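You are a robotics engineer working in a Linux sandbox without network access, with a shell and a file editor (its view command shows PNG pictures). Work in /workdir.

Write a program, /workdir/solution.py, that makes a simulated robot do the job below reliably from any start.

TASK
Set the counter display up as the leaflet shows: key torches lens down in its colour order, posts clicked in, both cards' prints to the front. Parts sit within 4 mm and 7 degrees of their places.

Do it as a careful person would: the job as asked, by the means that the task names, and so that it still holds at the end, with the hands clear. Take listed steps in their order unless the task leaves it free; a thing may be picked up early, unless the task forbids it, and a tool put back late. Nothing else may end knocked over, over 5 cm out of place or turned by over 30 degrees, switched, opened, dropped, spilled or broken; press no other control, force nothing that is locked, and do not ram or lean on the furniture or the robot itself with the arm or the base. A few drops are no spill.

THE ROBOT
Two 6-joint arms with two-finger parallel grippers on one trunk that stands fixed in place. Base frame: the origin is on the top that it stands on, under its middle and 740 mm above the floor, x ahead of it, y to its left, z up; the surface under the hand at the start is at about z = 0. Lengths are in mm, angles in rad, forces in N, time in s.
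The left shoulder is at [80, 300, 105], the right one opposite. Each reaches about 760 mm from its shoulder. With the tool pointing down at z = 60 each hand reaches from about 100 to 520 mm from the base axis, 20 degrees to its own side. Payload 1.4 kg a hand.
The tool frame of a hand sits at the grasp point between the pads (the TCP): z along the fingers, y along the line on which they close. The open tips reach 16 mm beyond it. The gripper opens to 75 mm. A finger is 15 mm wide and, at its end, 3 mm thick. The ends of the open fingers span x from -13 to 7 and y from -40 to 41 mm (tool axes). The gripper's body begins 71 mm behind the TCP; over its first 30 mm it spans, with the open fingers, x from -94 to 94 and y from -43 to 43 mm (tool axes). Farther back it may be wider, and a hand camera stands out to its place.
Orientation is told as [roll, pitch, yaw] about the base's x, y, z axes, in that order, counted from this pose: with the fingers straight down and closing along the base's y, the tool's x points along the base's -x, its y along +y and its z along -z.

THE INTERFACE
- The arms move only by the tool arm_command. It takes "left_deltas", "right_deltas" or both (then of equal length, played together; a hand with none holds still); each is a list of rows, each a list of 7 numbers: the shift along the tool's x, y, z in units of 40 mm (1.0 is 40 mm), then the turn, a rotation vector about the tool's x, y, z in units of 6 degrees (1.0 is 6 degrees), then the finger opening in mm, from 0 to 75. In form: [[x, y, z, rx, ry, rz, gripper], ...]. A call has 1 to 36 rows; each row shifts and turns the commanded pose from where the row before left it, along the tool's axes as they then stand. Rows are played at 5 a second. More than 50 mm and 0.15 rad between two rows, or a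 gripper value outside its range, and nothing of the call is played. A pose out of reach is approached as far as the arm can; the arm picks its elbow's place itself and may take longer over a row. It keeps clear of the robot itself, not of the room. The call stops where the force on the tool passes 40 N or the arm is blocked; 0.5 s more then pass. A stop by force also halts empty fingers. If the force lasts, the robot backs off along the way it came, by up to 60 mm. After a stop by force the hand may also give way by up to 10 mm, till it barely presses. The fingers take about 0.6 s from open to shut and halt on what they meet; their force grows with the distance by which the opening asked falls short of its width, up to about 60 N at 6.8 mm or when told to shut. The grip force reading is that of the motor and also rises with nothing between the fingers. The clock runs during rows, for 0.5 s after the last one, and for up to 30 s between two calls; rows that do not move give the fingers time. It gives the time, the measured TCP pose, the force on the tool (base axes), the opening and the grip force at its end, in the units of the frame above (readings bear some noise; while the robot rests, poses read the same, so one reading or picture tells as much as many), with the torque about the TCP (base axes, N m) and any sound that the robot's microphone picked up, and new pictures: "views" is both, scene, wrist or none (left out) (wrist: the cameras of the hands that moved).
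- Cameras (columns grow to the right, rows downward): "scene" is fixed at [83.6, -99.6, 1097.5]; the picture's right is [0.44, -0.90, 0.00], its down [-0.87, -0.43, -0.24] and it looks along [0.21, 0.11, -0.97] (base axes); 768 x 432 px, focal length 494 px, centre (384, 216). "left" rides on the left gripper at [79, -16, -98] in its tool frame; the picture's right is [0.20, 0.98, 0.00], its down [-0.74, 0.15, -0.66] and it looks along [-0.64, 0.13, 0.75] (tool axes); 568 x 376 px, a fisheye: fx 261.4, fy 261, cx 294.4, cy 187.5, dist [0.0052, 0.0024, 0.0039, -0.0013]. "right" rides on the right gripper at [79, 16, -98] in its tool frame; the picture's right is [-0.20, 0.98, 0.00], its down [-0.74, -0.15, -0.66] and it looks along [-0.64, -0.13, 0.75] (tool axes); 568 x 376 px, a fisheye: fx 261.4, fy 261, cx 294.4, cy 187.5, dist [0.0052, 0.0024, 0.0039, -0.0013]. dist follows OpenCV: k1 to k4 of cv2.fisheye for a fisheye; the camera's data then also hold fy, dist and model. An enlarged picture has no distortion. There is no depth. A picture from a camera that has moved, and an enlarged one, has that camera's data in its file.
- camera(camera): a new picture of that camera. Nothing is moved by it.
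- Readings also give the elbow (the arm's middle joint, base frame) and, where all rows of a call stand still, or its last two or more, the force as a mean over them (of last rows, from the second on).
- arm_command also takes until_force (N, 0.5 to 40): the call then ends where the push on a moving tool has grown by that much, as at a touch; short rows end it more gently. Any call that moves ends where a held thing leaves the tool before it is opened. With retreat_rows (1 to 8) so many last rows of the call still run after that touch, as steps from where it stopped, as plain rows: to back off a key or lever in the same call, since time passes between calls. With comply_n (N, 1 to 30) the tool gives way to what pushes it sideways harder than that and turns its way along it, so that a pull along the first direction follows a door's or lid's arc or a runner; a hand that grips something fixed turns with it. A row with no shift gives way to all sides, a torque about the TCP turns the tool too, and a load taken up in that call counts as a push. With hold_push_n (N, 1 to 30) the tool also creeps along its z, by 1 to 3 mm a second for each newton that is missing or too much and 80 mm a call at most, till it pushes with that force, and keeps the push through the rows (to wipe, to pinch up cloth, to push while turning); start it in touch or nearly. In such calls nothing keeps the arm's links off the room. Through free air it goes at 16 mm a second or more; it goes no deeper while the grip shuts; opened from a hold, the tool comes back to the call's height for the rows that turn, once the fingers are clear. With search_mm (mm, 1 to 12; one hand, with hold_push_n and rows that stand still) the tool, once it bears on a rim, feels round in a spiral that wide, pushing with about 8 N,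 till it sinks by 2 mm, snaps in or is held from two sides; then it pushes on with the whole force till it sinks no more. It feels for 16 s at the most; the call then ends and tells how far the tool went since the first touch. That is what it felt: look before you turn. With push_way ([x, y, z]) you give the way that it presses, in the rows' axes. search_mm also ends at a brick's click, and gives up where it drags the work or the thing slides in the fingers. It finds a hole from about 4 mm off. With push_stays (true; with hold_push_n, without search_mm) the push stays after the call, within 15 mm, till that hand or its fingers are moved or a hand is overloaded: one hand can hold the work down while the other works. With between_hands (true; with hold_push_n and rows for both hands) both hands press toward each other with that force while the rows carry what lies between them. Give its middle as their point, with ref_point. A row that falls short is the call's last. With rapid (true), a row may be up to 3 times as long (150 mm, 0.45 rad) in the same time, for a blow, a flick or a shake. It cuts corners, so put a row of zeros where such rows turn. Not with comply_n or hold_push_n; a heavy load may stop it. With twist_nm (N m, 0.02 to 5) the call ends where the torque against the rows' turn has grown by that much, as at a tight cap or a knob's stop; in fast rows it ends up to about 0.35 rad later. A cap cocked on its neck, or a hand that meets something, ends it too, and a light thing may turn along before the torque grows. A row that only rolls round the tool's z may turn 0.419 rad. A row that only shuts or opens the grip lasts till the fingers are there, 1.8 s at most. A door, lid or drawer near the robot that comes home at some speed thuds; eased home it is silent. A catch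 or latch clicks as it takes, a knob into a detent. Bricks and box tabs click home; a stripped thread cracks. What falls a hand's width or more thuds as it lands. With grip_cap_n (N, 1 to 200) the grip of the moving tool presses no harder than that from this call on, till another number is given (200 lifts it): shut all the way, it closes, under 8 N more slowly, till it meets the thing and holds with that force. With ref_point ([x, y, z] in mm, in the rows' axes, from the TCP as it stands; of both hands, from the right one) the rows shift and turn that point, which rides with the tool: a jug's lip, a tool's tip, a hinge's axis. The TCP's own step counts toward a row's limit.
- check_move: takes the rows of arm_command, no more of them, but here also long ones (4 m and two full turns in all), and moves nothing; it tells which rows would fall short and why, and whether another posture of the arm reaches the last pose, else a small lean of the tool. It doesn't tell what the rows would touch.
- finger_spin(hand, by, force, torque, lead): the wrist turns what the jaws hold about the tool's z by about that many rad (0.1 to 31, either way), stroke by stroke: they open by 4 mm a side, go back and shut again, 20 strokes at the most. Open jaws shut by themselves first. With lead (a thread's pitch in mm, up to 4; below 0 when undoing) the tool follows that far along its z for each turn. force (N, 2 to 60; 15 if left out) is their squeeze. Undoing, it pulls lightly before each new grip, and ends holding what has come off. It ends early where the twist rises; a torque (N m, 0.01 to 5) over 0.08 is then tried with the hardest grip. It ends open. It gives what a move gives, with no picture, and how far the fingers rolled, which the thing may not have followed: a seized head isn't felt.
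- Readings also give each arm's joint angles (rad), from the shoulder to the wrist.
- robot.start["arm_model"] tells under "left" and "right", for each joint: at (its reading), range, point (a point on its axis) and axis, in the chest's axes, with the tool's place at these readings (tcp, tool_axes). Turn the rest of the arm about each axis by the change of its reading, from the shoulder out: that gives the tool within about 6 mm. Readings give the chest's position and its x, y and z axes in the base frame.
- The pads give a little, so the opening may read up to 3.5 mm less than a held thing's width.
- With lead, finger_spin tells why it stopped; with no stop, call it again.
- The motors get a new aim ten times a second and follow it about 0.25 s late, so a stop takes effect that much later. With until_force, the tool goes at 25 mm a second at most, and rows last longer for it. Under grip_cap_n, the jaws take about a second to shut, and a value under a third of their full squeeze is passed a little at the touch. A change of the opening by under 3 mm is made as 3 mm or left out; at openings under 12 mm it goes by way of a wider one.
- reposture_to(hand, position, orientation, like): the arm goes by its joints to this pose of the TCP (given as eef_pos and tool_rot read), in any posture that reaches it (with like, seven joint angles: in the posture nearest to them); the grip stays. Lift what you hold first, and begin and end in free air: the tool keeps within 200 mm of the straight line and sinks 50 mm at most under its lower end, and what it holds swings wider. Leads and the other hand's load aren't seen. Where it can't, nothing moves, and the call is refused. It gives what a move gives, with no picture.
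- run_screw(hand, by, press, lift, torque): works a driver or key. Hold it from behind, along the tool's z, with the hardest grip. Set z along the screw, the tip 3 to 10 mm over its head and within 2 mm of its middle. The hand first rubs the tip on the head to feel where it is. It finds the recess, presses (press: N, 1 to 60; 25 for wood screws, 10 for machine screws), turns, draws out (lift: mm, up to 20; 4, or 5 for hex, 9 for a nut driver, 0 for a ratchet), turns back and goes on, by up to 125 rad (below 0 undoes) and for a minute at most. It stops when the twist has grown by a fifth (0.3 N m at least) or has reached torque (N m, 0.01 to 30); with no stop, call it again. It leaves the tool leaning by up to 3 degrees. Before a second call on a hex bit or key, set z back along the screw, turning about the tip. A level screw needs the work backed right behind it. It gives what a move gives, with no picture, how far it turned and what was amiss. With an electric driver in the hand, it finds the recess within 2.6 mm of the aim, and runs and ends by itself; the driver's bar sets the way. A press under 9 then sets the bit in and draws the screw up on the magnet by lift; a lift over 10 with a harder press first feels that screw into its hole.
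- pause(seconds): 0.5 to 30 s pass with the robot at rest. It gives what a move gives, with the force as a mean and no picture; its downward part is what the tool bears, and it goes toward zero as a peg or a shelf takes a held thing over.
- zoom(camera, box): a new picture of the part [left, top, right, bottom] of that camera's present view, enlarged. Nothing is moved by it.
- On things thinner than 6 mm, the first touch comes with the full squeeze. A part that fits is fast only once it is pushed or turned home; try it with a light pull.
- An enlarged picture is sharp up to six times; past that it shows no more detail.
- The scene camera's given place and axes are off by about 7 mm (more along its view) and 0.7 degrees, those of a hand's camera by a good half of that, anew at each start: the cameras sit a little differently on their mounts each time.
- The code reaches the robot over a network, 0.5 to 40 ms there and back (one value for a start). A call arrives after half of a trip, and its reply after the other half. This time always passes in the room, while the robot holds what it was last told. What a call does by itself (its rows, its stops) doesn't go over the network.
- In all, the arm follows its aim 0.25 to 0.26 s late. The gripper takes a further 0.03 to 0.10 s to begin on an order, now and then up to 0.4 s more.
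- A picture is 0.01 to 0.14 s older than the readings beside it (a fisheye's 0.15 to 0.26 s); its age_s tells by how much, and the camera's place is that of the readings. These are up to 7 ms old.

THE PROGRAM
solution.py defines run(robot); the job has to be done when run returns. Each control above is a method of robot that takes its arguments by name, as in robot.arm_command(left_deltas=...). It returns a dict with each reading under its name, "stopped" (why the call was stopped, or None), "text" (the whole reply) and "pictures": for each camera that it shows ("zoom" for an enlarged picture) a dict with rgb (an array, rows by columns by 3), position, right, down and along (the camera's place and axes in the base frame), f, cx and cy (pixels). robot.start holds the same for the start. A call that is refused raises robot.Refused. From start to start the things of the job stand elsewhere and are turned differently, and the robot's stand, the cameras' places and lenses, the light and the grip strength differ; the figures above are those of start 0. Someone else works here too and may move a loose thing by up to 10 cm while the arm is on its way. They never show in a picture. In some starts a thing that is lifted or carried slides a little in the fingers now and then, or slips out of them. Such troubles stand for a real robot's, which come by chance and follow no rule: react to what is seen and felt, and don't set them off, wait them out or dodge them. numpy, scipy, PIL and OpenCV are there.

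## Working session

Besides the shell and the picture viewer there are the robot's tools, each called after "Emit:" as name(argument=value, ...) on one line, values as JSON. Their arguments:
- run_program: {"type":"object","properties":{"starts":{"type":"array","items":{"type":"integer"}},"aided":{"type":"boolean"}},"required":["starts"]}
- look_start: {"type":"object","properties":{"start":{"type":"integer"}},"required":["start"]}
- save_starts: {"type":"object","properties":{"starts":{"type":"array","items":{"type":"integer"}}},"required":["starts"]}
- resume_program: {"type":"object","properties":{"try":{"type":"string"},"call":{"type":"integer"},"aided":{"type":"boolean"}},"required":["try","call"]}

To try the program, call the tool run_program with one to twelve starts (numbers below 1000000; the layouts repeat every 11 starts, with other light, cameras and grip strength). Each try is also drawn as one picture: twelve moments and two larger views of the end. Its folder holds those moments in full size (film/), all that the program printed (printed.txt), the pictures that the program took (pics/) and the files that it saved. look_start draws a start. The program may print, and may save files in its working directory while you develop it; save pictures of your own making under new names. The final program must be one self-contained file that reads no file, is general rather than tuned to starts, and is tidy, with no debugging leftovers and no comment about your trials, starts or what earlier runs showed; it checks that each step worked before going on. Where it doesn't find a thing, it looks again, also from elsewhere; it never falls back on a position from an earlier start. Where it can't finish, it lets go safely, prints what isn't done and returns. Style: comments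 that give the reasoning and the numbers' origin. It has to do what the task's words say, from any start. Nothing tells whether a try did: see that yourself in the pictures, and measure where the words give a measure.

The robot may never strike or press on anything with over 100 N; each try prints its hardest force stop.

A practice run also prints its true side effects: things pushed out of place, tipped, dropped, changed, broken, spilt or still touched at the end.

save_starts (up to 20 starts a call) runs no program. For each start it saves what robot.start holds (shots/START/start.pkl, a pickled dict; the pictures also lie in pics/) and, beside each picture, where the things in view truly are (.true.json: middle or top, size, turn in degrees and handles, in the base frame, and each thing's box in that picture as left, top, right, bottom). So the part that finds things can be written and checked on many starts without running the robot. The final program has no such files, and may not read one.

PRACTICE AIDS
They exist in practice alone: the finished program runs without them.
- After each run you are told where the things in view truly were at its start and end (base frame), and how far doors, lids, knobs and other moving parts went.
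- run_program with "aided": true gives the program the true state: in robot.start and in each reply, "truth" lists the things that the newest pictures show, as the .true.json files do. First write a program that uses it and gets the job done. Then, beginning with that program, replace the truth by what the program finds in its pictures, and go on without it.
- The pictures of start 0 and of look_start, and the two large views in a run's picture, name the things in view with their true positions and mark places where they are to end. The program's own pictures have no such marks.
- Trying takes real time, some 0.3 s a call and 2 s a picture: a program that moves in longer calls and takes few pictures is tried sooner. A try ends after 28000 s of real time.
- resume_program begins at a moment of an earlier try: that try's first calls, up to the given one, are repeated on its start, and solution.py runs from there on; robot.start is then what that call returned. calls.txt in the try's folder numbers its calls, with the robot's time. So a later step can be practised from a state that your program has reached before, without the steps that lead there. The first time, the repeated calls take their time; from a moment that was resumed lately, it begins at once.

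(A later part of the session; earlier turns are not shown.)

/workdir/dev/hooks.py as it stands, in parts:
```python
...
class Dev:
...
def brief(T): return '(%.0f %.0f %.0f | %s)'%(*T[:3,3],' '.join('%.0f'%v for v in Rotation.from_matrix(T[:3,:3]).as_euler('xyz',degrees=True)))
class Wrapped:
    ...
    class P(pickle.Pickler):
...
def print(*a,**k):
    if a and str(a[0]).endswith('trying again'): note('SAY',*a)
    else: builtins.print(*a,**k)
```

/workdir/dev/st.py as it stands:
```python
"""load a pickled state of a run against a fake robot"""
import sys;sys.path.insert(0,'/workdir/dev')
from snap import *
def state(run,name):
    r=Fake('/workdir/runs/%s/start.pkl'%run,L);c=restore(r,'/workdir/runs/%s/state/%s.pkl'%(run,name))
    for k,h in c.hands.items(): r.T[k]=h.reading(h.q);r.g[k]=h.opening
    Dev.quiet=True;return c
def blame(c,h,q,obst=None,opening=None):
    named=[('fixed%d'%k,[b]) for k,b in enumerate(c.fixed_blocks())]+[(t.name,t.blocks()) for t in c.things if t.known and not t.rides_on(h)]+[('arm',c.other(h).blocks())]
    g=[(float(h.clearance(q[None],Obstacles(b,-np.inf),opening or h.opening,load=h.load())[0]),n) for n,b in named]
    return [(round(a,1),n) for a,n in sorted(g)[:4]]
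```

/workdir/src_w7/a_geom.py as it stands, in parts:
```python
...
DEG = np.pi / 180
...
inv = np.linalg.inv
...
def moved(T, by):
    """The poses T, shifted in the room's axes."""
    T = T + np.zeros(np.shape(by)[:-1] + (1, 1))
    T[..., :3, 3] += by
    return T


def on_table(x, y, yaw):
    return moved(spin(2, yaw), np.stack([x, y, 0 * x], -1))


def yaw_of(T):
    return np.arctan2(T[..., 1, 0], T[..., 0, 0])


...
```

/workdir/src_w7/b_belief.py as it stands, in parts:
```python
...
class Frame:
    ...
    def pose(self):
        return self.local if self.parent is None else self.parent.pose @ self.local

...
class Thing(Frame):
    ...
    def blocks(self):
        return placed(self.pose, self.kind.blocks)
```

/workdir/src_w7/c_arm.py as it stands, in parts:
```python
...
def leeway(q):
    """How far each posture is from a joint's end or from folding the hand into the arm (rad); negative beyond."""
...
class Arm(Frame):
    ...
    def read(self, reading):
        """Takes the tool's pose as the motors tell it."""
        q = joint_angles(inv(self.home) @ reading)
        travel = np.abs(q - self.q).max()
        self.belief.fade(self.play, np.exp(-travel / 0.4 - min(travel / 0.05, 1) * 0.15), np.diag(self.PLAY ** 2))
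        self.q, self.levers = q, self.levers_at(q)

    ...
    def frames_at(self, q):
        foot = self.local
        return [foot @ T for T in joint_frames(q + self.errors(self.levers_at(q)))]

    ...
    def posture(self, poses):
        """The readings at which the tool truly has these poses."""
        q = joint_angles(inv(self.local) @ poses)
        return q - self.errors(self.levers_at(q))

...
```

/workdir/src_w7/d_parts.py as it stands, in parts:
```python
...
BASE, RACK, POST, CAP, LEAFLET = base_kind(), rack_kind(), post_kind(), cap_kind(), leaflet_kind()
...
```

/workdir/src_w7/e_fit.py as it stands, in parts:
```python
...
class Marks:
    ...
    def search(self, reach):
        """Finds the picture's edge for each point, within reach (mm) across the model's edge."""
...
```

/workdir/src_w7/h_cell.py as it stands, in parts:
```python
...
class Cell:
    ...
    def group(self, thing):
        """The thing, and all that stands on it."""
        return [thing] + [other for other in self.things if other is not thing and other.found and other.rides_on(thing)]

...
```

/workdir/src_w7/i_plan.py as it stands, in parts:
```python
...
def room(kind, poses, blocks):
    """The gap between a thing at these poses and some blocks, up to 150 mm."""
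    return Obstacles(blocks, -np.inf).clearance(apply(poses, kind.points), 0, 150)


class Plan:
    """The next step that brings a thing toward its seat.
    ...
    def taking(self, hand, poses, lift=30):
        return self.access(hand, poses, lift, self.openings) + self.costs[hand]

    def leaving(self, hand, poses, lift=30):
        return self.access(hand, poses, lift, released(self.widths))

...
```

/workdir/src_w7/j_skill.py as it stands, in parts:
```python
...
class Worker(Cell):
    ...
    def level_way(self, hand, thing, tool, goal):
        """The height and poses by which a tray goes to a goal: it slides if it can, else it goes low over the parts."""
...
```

View /workdir/dev/v.png

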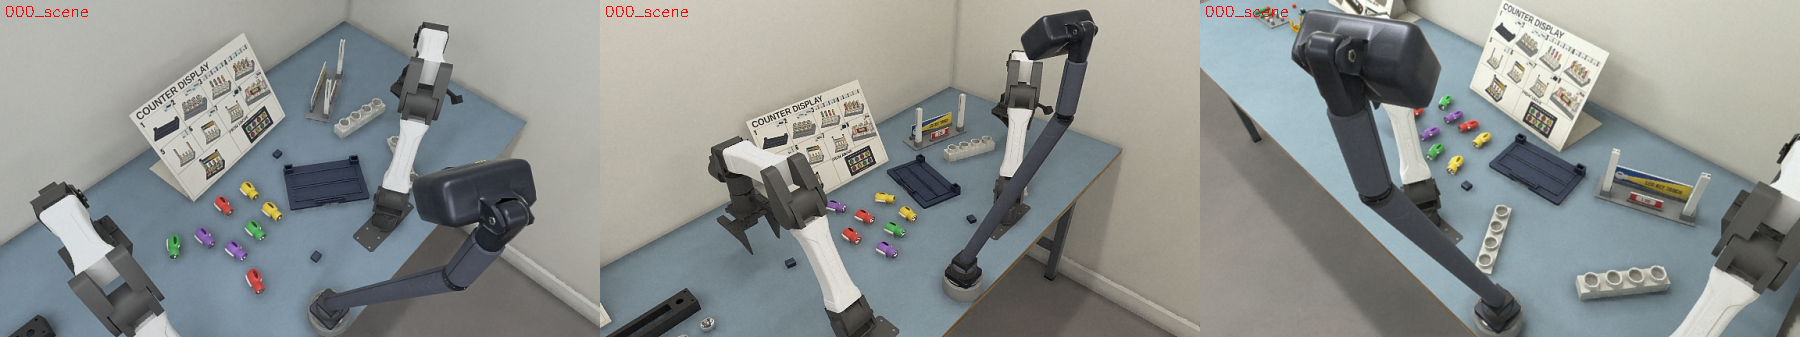

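```bash
cd /workdir && sed -n '/> move base/,/PLAN/p' runs/024_start5/log.txt | cut -c1-160; grep "DONE" runs/024_start5/log.txt | head -3| cut -c1-120;  grep -i "base" runs/024_start5/printed.txt | head -5; cat > tmp/e4.py <<'E'
import sys;sys.path.insert(0,'/workdir/dev')
from st import *
import re
run='024_start9'
n=re.search(r'STATE (\d+)',open('/workdir/runs/%s/log.txt'%run).read()).group(1)
c=state(run,n);P=Plan(c,c.base);h=c.left
print(P.taking(h,[c.base.pose]))
for T in P.tools:
    q=h.posture(c.base.pose@T);print(leeway(q).round(2),q,blame(c,h,q,opening=27))
print(brief(c.leaflet.pose))
E
OMP_NUM_THREADS=1 python3 tmp/e4.py
```

```text
[76 c109 328s] > move base right
[76 c109 328s] > park left
[76 c110 331s] > grip right base
[77 c112 335s]   fit right base match 0.89 surprise 1 n 273 moved 0.5/0.2
[77 c113 336s]     glide right (262 -266 51 | 180 -0 -126) miss [-0.3 -1.7 -1. ] 0.3 F [2.4, 0.4, 1.2] open 26.7
[77 c114 336s]     glide right (262 -266 51 | 180 -0 -126) miss [-1.  -1.1 -0.9] 0.4 F [0.8, 1.2, 0.4] open 26.7
[78 c115 338s]   fit right base match 0.87 surprise 1 n 332 moved 0.9/0.2
[78 c116 339s]     glide right (257 -273 28 | 180 -0 -126) miss [-0.1  1.6  0.1] 0.3 F [-2.8, -0.9, 0.6] open 26.7
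[78 c117 339s]     glide right (257 -273 28 | 180 -0 -126) miss [-0.5  0.9 -0.1] 0.2 F [0.0, -0.3, 0.7] open 26.7
[78 c118 340s]     glide right (257 -273 28 | 180 -0 -126) miss [-0.6  0.4 -0.2] 0.2 F [-1.3, 0.3, -0.3] open 26.7
[78 c121 348s]     glide right (336 -296 28 | -180 -0 -166) miss [-8.6 -0.2 -0. ] 2.2 F [-2.5, -1.6, -3.1] open 8.3
[78 c122 349s]     glide right (336 -296 28 | -180 -0 -166) miss [-8.1 -0.4  0.1] 2.1 F [-1.1, 0.5, -0.8] open 8.3
[78 c123 350s]     glide right (336 -296 25 | -180 -0 -166) miss [-8.4  0.8  2.2] 2.0 F [1.5, -0.3, 0.7] open 8.3
[78 c123 350s] > let_go right
[78 c124 351s]     glide right (327 -295 27 | 179 -2 -165) miss [-0.9  0.7  0.4] 0.3 F [3.3, -0.8, 0.5] open 8.3
[78 c126 353s]     glide right (345 -290 74 | 179 -2 -165) miss [-0.9  1.2 -0.3] 0.2 F [-1.8, -0.3, -0.3] open 17.3
[79 c127 355s]   fit right base match 0.85 surprise 0 n 267 moved 1.7/0.4
[79 c127 355s]   fit right base match 0.89 surprise 0 n 266 moved 1.7/0.4
[79 c127 355s] > put_all_down
[79 c127 356s] STATE 127
[79 c127 356s] > complete
[79 c127 356s] PLAN low step right take cost 0.8 at (145 -502 0 | 0 0 147) (-24 -3 28 | 180 12 -90)
[90 c160 411s] DONE low step miss 0.4 0.3 vs truth [-0.8  2.6 -0.5] yaw -179.5 tilt 0
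[101 c192 466s] DONE tall step miss 0.2 0.3 vs truth [ 0.2  2.  -0.5] yaw -179.7 tilt 0
[116 c239 569s] DONE green torch miss 0.9 0.7 vs truth [0.2 3.2 0.1]
[[0.36 0.08  inf 0.39 0.89  inf]]
0.55 [-0.38  0.36  1.8   0.99  0.   -1.06] [(-23.4, 'arm'), (2.0, 'base'), (40.0, 'cap'), (40.0, 'cap')]
0.61 [-0.31  0.3   1.86  0.93 -0.12 -1.12] [(-8.1, 'arm'), (1.1, 'base'), (40.0, 'cap'), (40.0, 'cap')]
0.65 [-0.24  0.26  1.91  0.88 -0.26 -1.19] [(-12.8, 'arm'), (0.3, 'base'), (40.0, 'cap'), (40.0, 'cap')]
0.23 [-0.13  0.25  1.94  0.95  0.01  1.83] [(-7.5, 'arm'), (2.0, 'base'), (40.0, 'cap'), (40.0, 'cap')]
0.15 [-0.2   0.28  1.88  1.02  0.14  1.91] [(-9.8, 'arm'), (1.1, 'base'), (40.0, 'cap'), (40.0, 'cap')]
0.07 [-0.28  0.32  1.82  1.1   0.27  1.99] [(-6.3, 'arm'), (0.3, 'base'), (40.0, 'cap'), (40.0, 'cap')]
(502 421 -0 | 0 -0 -96)
```

```bash
cd /workdir && awk '/DONE (low|tall|green|purple|red|yellow|post)/' runs/024_start5/log.txt | head -3 >/dev/null; cat > tmp/e5.py <<'E'
import sys;sys.path.insert(0,'/workdir/dev')
from st import *
import re
run='024_start5'
for n in re.findall(r'STATE (\d+)',open('/workdir/runs/%s/log.txt'%run).read()):
    c=state(run,n);t=[t for t in Dev.truth if t['name']=='display base'];print(n,brief(c.base.pose),t and t[0]['centre'],end=' | ')
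run='024_start9'
n=re.search(r'STATE (\d+)',open('/workdir/runs/%s/log.txt'%run).read()).group(1)
c=state(run,n);P=Plan(c,c.base);h=c.left
G=on_table(234,-56,-101*DEG);print(P.leaving(h,[G]));print(c.level_way(h,c.base,P.tools[0],G))
for T in P.tools:
    q=h.posture(G@T);print(leeway(q).round(2),q,blame(c,h,q,opening=27))
line=h.frames_at(np.linspace(*h.posture(np.array([c.base.pose,G])@P.tools[0]),13))[6]@inv(P.tools[0])
way=on_table(line[:,0,3],line[:,1,3],yaw_of(line))
for w in way:
    print(brief(w),[(t.name,round(room(BASE,w[None],t.blocks())[0])) for t in c.things if t is not c.base and room(BASE,w[None],t.blocks())[0]<30],[round(float(leeway(h.posture(moved(w@P.tools[0],z*Z)))),2) for z in (0,48,72)])
E
OMP_NUM_THREADS=1 python3 tmp/e5.py
```

```text
92 (258 -277 -0 | -0 0 -126) [261.0, -278.0, 15.0] | 101 (259 -277 -0 | -0 0 -126) [261.0, -278.0, 15.0] | 109 (260 -276 -0 | -0 0 -126) [261.0, -278.0, 15.0] | 127 (326 -299 -0 | -0 -0 -165) [327.0, -301.0, 15.0] | 135 (326 -299 -0 | -0 -0 -165) [327.0, -301.0, 15.0] | 160 (327 -299 -0 | -0 -0 -165) [327.0, -301.0, 15.0] | 171 (327 -299 -0 | 0 -0 -165) [327.0, -301.0, 15.0] | 192 (327 -299 -0 | -0 -0 -165) [327.0, -301.0, 15.0] | 201 (327 -299 -0 | 0 -0 -165) [327.0, -301.0, 15.0] | 215 (327 -299 -0 | 0 -0 -165) [327.0, -301.0, 15.0] | 239 (327 -299 -0 | -0 -0 -165) [327.0, -301.0, 15.0] | 249 (327 -299 -0 | 0 -0 -165) [327.0, -301.0, 15.0] | 264 (327 -299 -0 | 0 -0 -165) [327.0, -301.0, 15.0] | 292 (327 -299 -0 | -0 -0 -165) [327.0, -301.0, 15.0] | 303 (327 -299 -0 | -0 -0 -165) [327.0, -301.0, 15.0] | 316 (327 -299 -0 | -0 -0 -165) [327.0, -301.0, 15.0] | 332 (327 -299 -0 | -0 -0 -165) [327.0, -301.0, 15.0] | 345 (327 -299 -0 | 0 -0 -165) [327.0, -301.0, 15.0] | 358 (327 -299 -0 | -0 -0 -165) [327.0, -301.0, 15.0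] | 385 (327 -299 -0 | 0 -0 -165) [327.0, -301.0, 15.0] | 395 (327 -299 -0 | 0 -0 -165) [327.0, -301.0, 15.0] | 410 (327 -299 -0 | 0 -0 -165) [327.0, -301.0, 15.0] | 436 (327 -299 -0 | -0 -0 -165) [327.0, -301.0, 15.0] | 449 (327 -299 -0 | 0 -0 -165) [327.0, -301.0, 15.0] | 465 (327 -299 -0 | 0 -0 -165) [327.0, -301.0, 15.0] | 488 (327 -299 -0 | -0 -0 -165) [327.0, -301.0, 15.0] | 500 (327 -299 -0 | -0 -0 -165) [327.0, -301.0, 15.0] | 515 (327 -299 -0 | -0 -0 -165) [327.0, -301.0, 15.0] | 532 (327 -299 -0 | -0 -0 -165) [327.0, -301.0, 15.0] | 541 (327 -299 -0 | -0 -0 -165) [327.0, -301.0, 15.0] | 556 (327 -299 -0 | -0 -0 -165) [327.0, -301.0, 15.0] | 575 (327 -299 -0 | -0 -0 -165) [327.0, -301.0, 15.0] | 596 (327 -299 -0 | -0 -0 -165) [327.0, -301.0, 15.0] | 629 (327 -299 -0 | -0 -0 -165) [327.0, -301.0, 15.0] | 640 (327 -299 -0 | -0 -0 -165) [327.0, -301.0, 15.0] | 716 (285 -303 -0 | -0 0 -170) [284.0, -305.0, 15.0] | 768 (284 -302 -0 | -0 0 -170) [284.0, -305.0, 15.0] | 798 (284 -301 -0 | -0 0 -170) [284.0, -305.0, 15.0] | [[ 0.  0. inf inf inf inf]]
None
0.38 [-1.17  0.66  1.32  1.15  0.   -0.54] [(-48.7, 'arm'), (15.7, 'tall step'), (39.1, 'fixed6'), (40.0, 'base')]
0.56 [-1.14  0.54  1.49  0.98 -0.08 -0.57] [(-41.1, 'arm'), (20.5, 'tall step'), (40.0, 'base'), (40.0, 'cap')]
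0.72 [-1.1   0.43  1.66  0.81 -0.17 -0.59] [(-48.8, 'arm'), (24.4, 'tall step'), (40.0, 'base'), (40.0, 'cap')]
-0.41 [-1.04  0.39  1.73  1.    0.    2.46] [(-63.6, 'arm'), (33.5, 'tall step'), (40.0, 'base'), (40.0, 'cap')]
-0.45 [-1.08  0.49  1.57  1.18  0.09  2.51] [(-51.7, 'arm'), (29.3, 'tall step'), (40.0, 'base'), (40.0, 'cap')]
-0.51 [-1.12  0.6   1.4   1.35  0.17  2.57] [(-51.6, 'arm'), (22.9, 'tall step'), (40.0, 'base'), (40.0, 'cap')]
(378 214 0 | 0 0 -85) [] [0.55, 0.37, 0.28]
(377 189 0 | 0 0 -87) [('rack', 16)] [0.54, 0.36, 0.27]
(373 165 0 | 0 0 -88) [('rack', 0), ('post', 17)] [0.53, 0.35, 0.26]
(368 140 0 | 0 0 -89) [('rack', -1), ('post', 3)] [0.52, 0.34, 0.25]
(361 116 0 | 0 0 -91) [('rack', -10), ('post', -6)] [0.5, 0.33, 0.23]
(352 92 0 | 0 0 -92) [('rack', -6), ('post', -1), ('price card', 29)] [0.49, 0.31, 0.22]
(341 68 0 | 0 0 -93) [('rack', 0), ('post', 9)] [0.48, 0.3, 0.21]
(328 45 0 | 0 0 -94) [('rack', 6), ('post', 22)] [0.46, 0.29, 0.19]
(312 22 0 | 0 0 -96) [('rack', 17), ('tall step', 25)] [0.45, 0.27, 0.18]
(295 1 0 | 0 0 -97) [('tall step', -3)] [0.43, 0.26, 0.16]
(277 -19 0 | 0 0 -98) [('tall step', -10)] [0.42, 0.24, 0.14]
(256 -38 0 | 0 0 -100) [('tall step', -15)] [0.4, 0.22, 0.13]
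(234 -56 0 | 0 0 -101) [('tall step', -15)] [0.38, 0.2, 0.11]
```

```bash
cd /workdir && sed -n 1,93p src/e_fit.py; sed -n 55,101p src/b_belief.py; cat dev/ed.py dev/mk.py
```

```text
# ----------------------------------------------------------------------------
# Fitting shapes to the edges in pictures
# ----------------------------------------------------------------------------
NAMES = list(COLOURS)
LOG_COLOURS = np.log(np.array(list(COLOURS.values())) + 12.0)
# The share of a thing's edges that has to be met in a picture. Where it truly is, 0.8 or more are as a rule;
# where it is not, under 0.5, and under 0.3 of a smooth thing's.
GOOD_MATCH = 0.6


class Fixture:
    """A shape that is fast on a frame, or in the room."""

    def __init__(self, shape, local, parent=None):
        self.shape, self.local, self.parent = shape, local, parent

    @property
    def pose(self):
        return self.local if self.parent is None else self.parent.pose @ self.local

    def twists(self):
        return self.parent.twists()


class Eye:
    """A pinhole camera: its frame (z along the view), its focal length and centre in pixels."""

    def __init__(self, camera, f, centre):
        self.camera, self.f, self.centre = camera, f, centre

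    def pixels(self, points):
        c = apply(inv(self.camera.pose), points)
        return c[..., :2] / np.maximum(c[..., 2:], 1.0) * self.f + self.centre

    def rays(self, pixels):
        xy = (np.asarray(pixels, float) - self.centre) / self.f
        return np.concatenate([xy, np.ones_like(xy[..., :1])], -1) @ self.camera.pose[:3, :3].T

    def on_level(self, pixels, z):
        eye, rays = self.camera.pose[:3, 3], self.rays(pixels)
        return eye + rays * (z - eye[2]) / np.minimum(rays[..., 2:], -1e-6)

    def cast(self, pixels, things):
        """What the model shows at these pixels: depth, thing (-1 for the table), normal and colour."""
        C, rays = self.camera.pose, self.rays(pixels)
        depth = np.minimum(-C[2, 3] / np.minimum(rays[:, 2], -1e-6), 1e4) + 3
        owner, colour, normal = np.full(len(rays), -1), np.zeros(len(rays), int), np.tile(Z, (len(rays), 1))
        for i, thing in enumerate(things):
            T, shape = thing.pose, thing.shape
            seen = apply(inv(C) @ T, shape.corners)
            # A camera does not see its own housing.
            if seen[:, 2].max() < 1 or norm(seen, axis=1).min() < 30:
                continue
            uv = seen[:, :2] / np.maximum(seen[:, 2:], 0.01) * self.f + self.centre
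            near = np.flatnonzero(((pixels >= uv.min(0)) & (pixels <= uv.max(0))).all(1))
            if not len(near):
                continue
            low, high = np.minimum.reduceat(uv, shape.first), np.maximum.reduceat(uv, shape.first)
            u, v = pixels[near].T
            within = (u >= low[:, :1]) & (u <= high[:, :1]) & (v >= low[:, 1:]) & (v <= high[:, 1:])
            eye, local = apply(inv(T), C[:3, 3]), rays[near] @ T[:3, :3]
            for p in np.flatnonzero(within.any(1)):
                piece, k = shape.pieces[p], np.flatnonzero(within[p])
                slope = local[k] @ piece.planes[:, :3].T + 1e-12
                t = -(piece.planes[:, :3] @ eye + piece.planes[:, 3]) / slope
                enters = np.where(slope < 0, t, -np.inf)
                first, k = enters.max(1), near[k]
                hit = (first < np.where(slope > 0, t, np.inf).min(1)) & (first > 0) & (first < depth[k])
                k = k[hit]
                depth[k], owner[k], colour[k] = first[hit], i, NAMES.index(piece.colour)
                normal[k] = piece.planes[enters[hit].argmax(1), :3] @ T[:3, :3].T
        return depth, owner, normal, colour


class View(Eye):
    """An enlarged picture, which has no distortion, and all that may show in it."""

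    def __init__(self, picture, camera, scene, tint=0.0):
        # The centre is told from the picture's corner, pixels are counted from their middle.
        super().__init__(camera, picture["f"], np.array([picture["cx"], picture["cy"]]) - 0.5)
        self.rgb, self.scene, self.tint, self.anchored = picture["rgb"], scene, tint, False
        self.size = np.array(self.rgb.shape[1::-1])
        # In logarithms an edge on the dark base counts as much as one on a white step.
        self.log = np.log(cv2.GaussianBlur(self.rgb.astype(np.float32), (0, 0), 0.7) + 12)

    def holds(self, pixels, margin=0):
        return ((pixels >= margin) & (pixels <= self.size - 1 - margin)).all(-1)

    def sample(self, pixels):
        p = pixels.astype(np.float32)
        return cv2.remap(self.log, p[..., 0], p[..., 1], cv2.INTER_LINEAR, borderMode=cv2.BORDER_REPLICATE)



    def twists(self):
        """How the pose moves with each of the belief's errors (6 x errors, in the room's axes)."""
        A = np.zeros((6, len(self.belief.x))) if self.parent is None else self.parent.twists()
        A[:, self.part] = twist_map(self.pose)
        return A

    def rides_on(self, other):
        return self is other or (self.parent is not None and self.parent.rides_on(other))

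    @property
    def known(self):
        return self.found and (self.parent is None or self.parent.known)


class Thing(Frame):
    """A loose part of some kind. Its slack is how far it may have gone unseen from where it is believed."""

    def __init__(self, belief, kind):
        super().__init__(belief, np.eye(4), np.ones(6))
        self.kind, self.shape, self.name = kind, kind.shape, kind.name
        self.found, self.slack, self.seat = False, np.eye(6), None

    @property
    def centre(self):
        return apply(self.pose, self.shape.centre)

    def covariance(self, sigma, about=None):
        """Deviations along and about a frame (else the room's axes at the thing's middle), as a covariance."""
        B = twist_map(inv(self.pose) @ (shift(*self.centre) if about is None else about)) * sigma
        return B @ B.T

    def put(self, pose, sigma, slack, parent=None, about=None):
        """Forgets where the thing was; from now on it is at this pose, on the table or on a parent."""
        self.parent, self.home = parent, pose if parent is None else inv(parent.pose) @ pose
        self.found, self.seat = True, None
        self.belief.fade(self.part, 0.0, np.zeros((6, 6)))
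        self.belief.P[self.part, self.part] = self.covariance(sigma, about)
        self.slack = self.covariance(slack, about)

    @property
    def stack(self):
        """The thing and all that it stands on, the lowest first."""
        return (self.parent.stack if isinstance(self.parent, Thing) else []) + [self]

    def blocks(self):
        return placed(self.pose, self.kind.blocks)
def sub(f,a,b,n=1):
    f=f if f.startswith('/') else '/workdir/'+f
    s=open(f).read();assert a in s,(f,a);open(f,'w').write(s.replace(a,b,n))
def span(f,a,b,new):
    """replace from the start of a up to the start of b (None: the end)"""
    f=f if f.startswith('/') else '/workdir/'+f
    s=open(f).read();i=s.index(a);j=len(s) if b is None else s.index(b,i);open(f,'w').write(s[:i]+new+s[j:])
"""python3 dev/mk.py STAGES [RESUME]: writes solution.py = sources + hooks + dev/x_all.py"""
import sys;sys.path.insert(0,'/workdir/dev')
from build import source
s=source();open('/workdir/dev/lib.py','w').write(s)
h=open('/workdir/dev/hooks.py').read()
open('/workdir/dev/libh.py','w').write(s+'\n\n'+h)
a=sys.argv[1:]
head='STAGES=list(%s)\nRESUME=%r\n'%(a[0] if a else 'range(16)','/workdir/runs/%s/state/%s.pkl'%(a[1],a[2]) if len(a)>1 else None)
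open('/workdir/solution.py','w').write(s+'\n\n'+h+'\n\n'+head+open('/workdir/dev/x_all.py').read())
```

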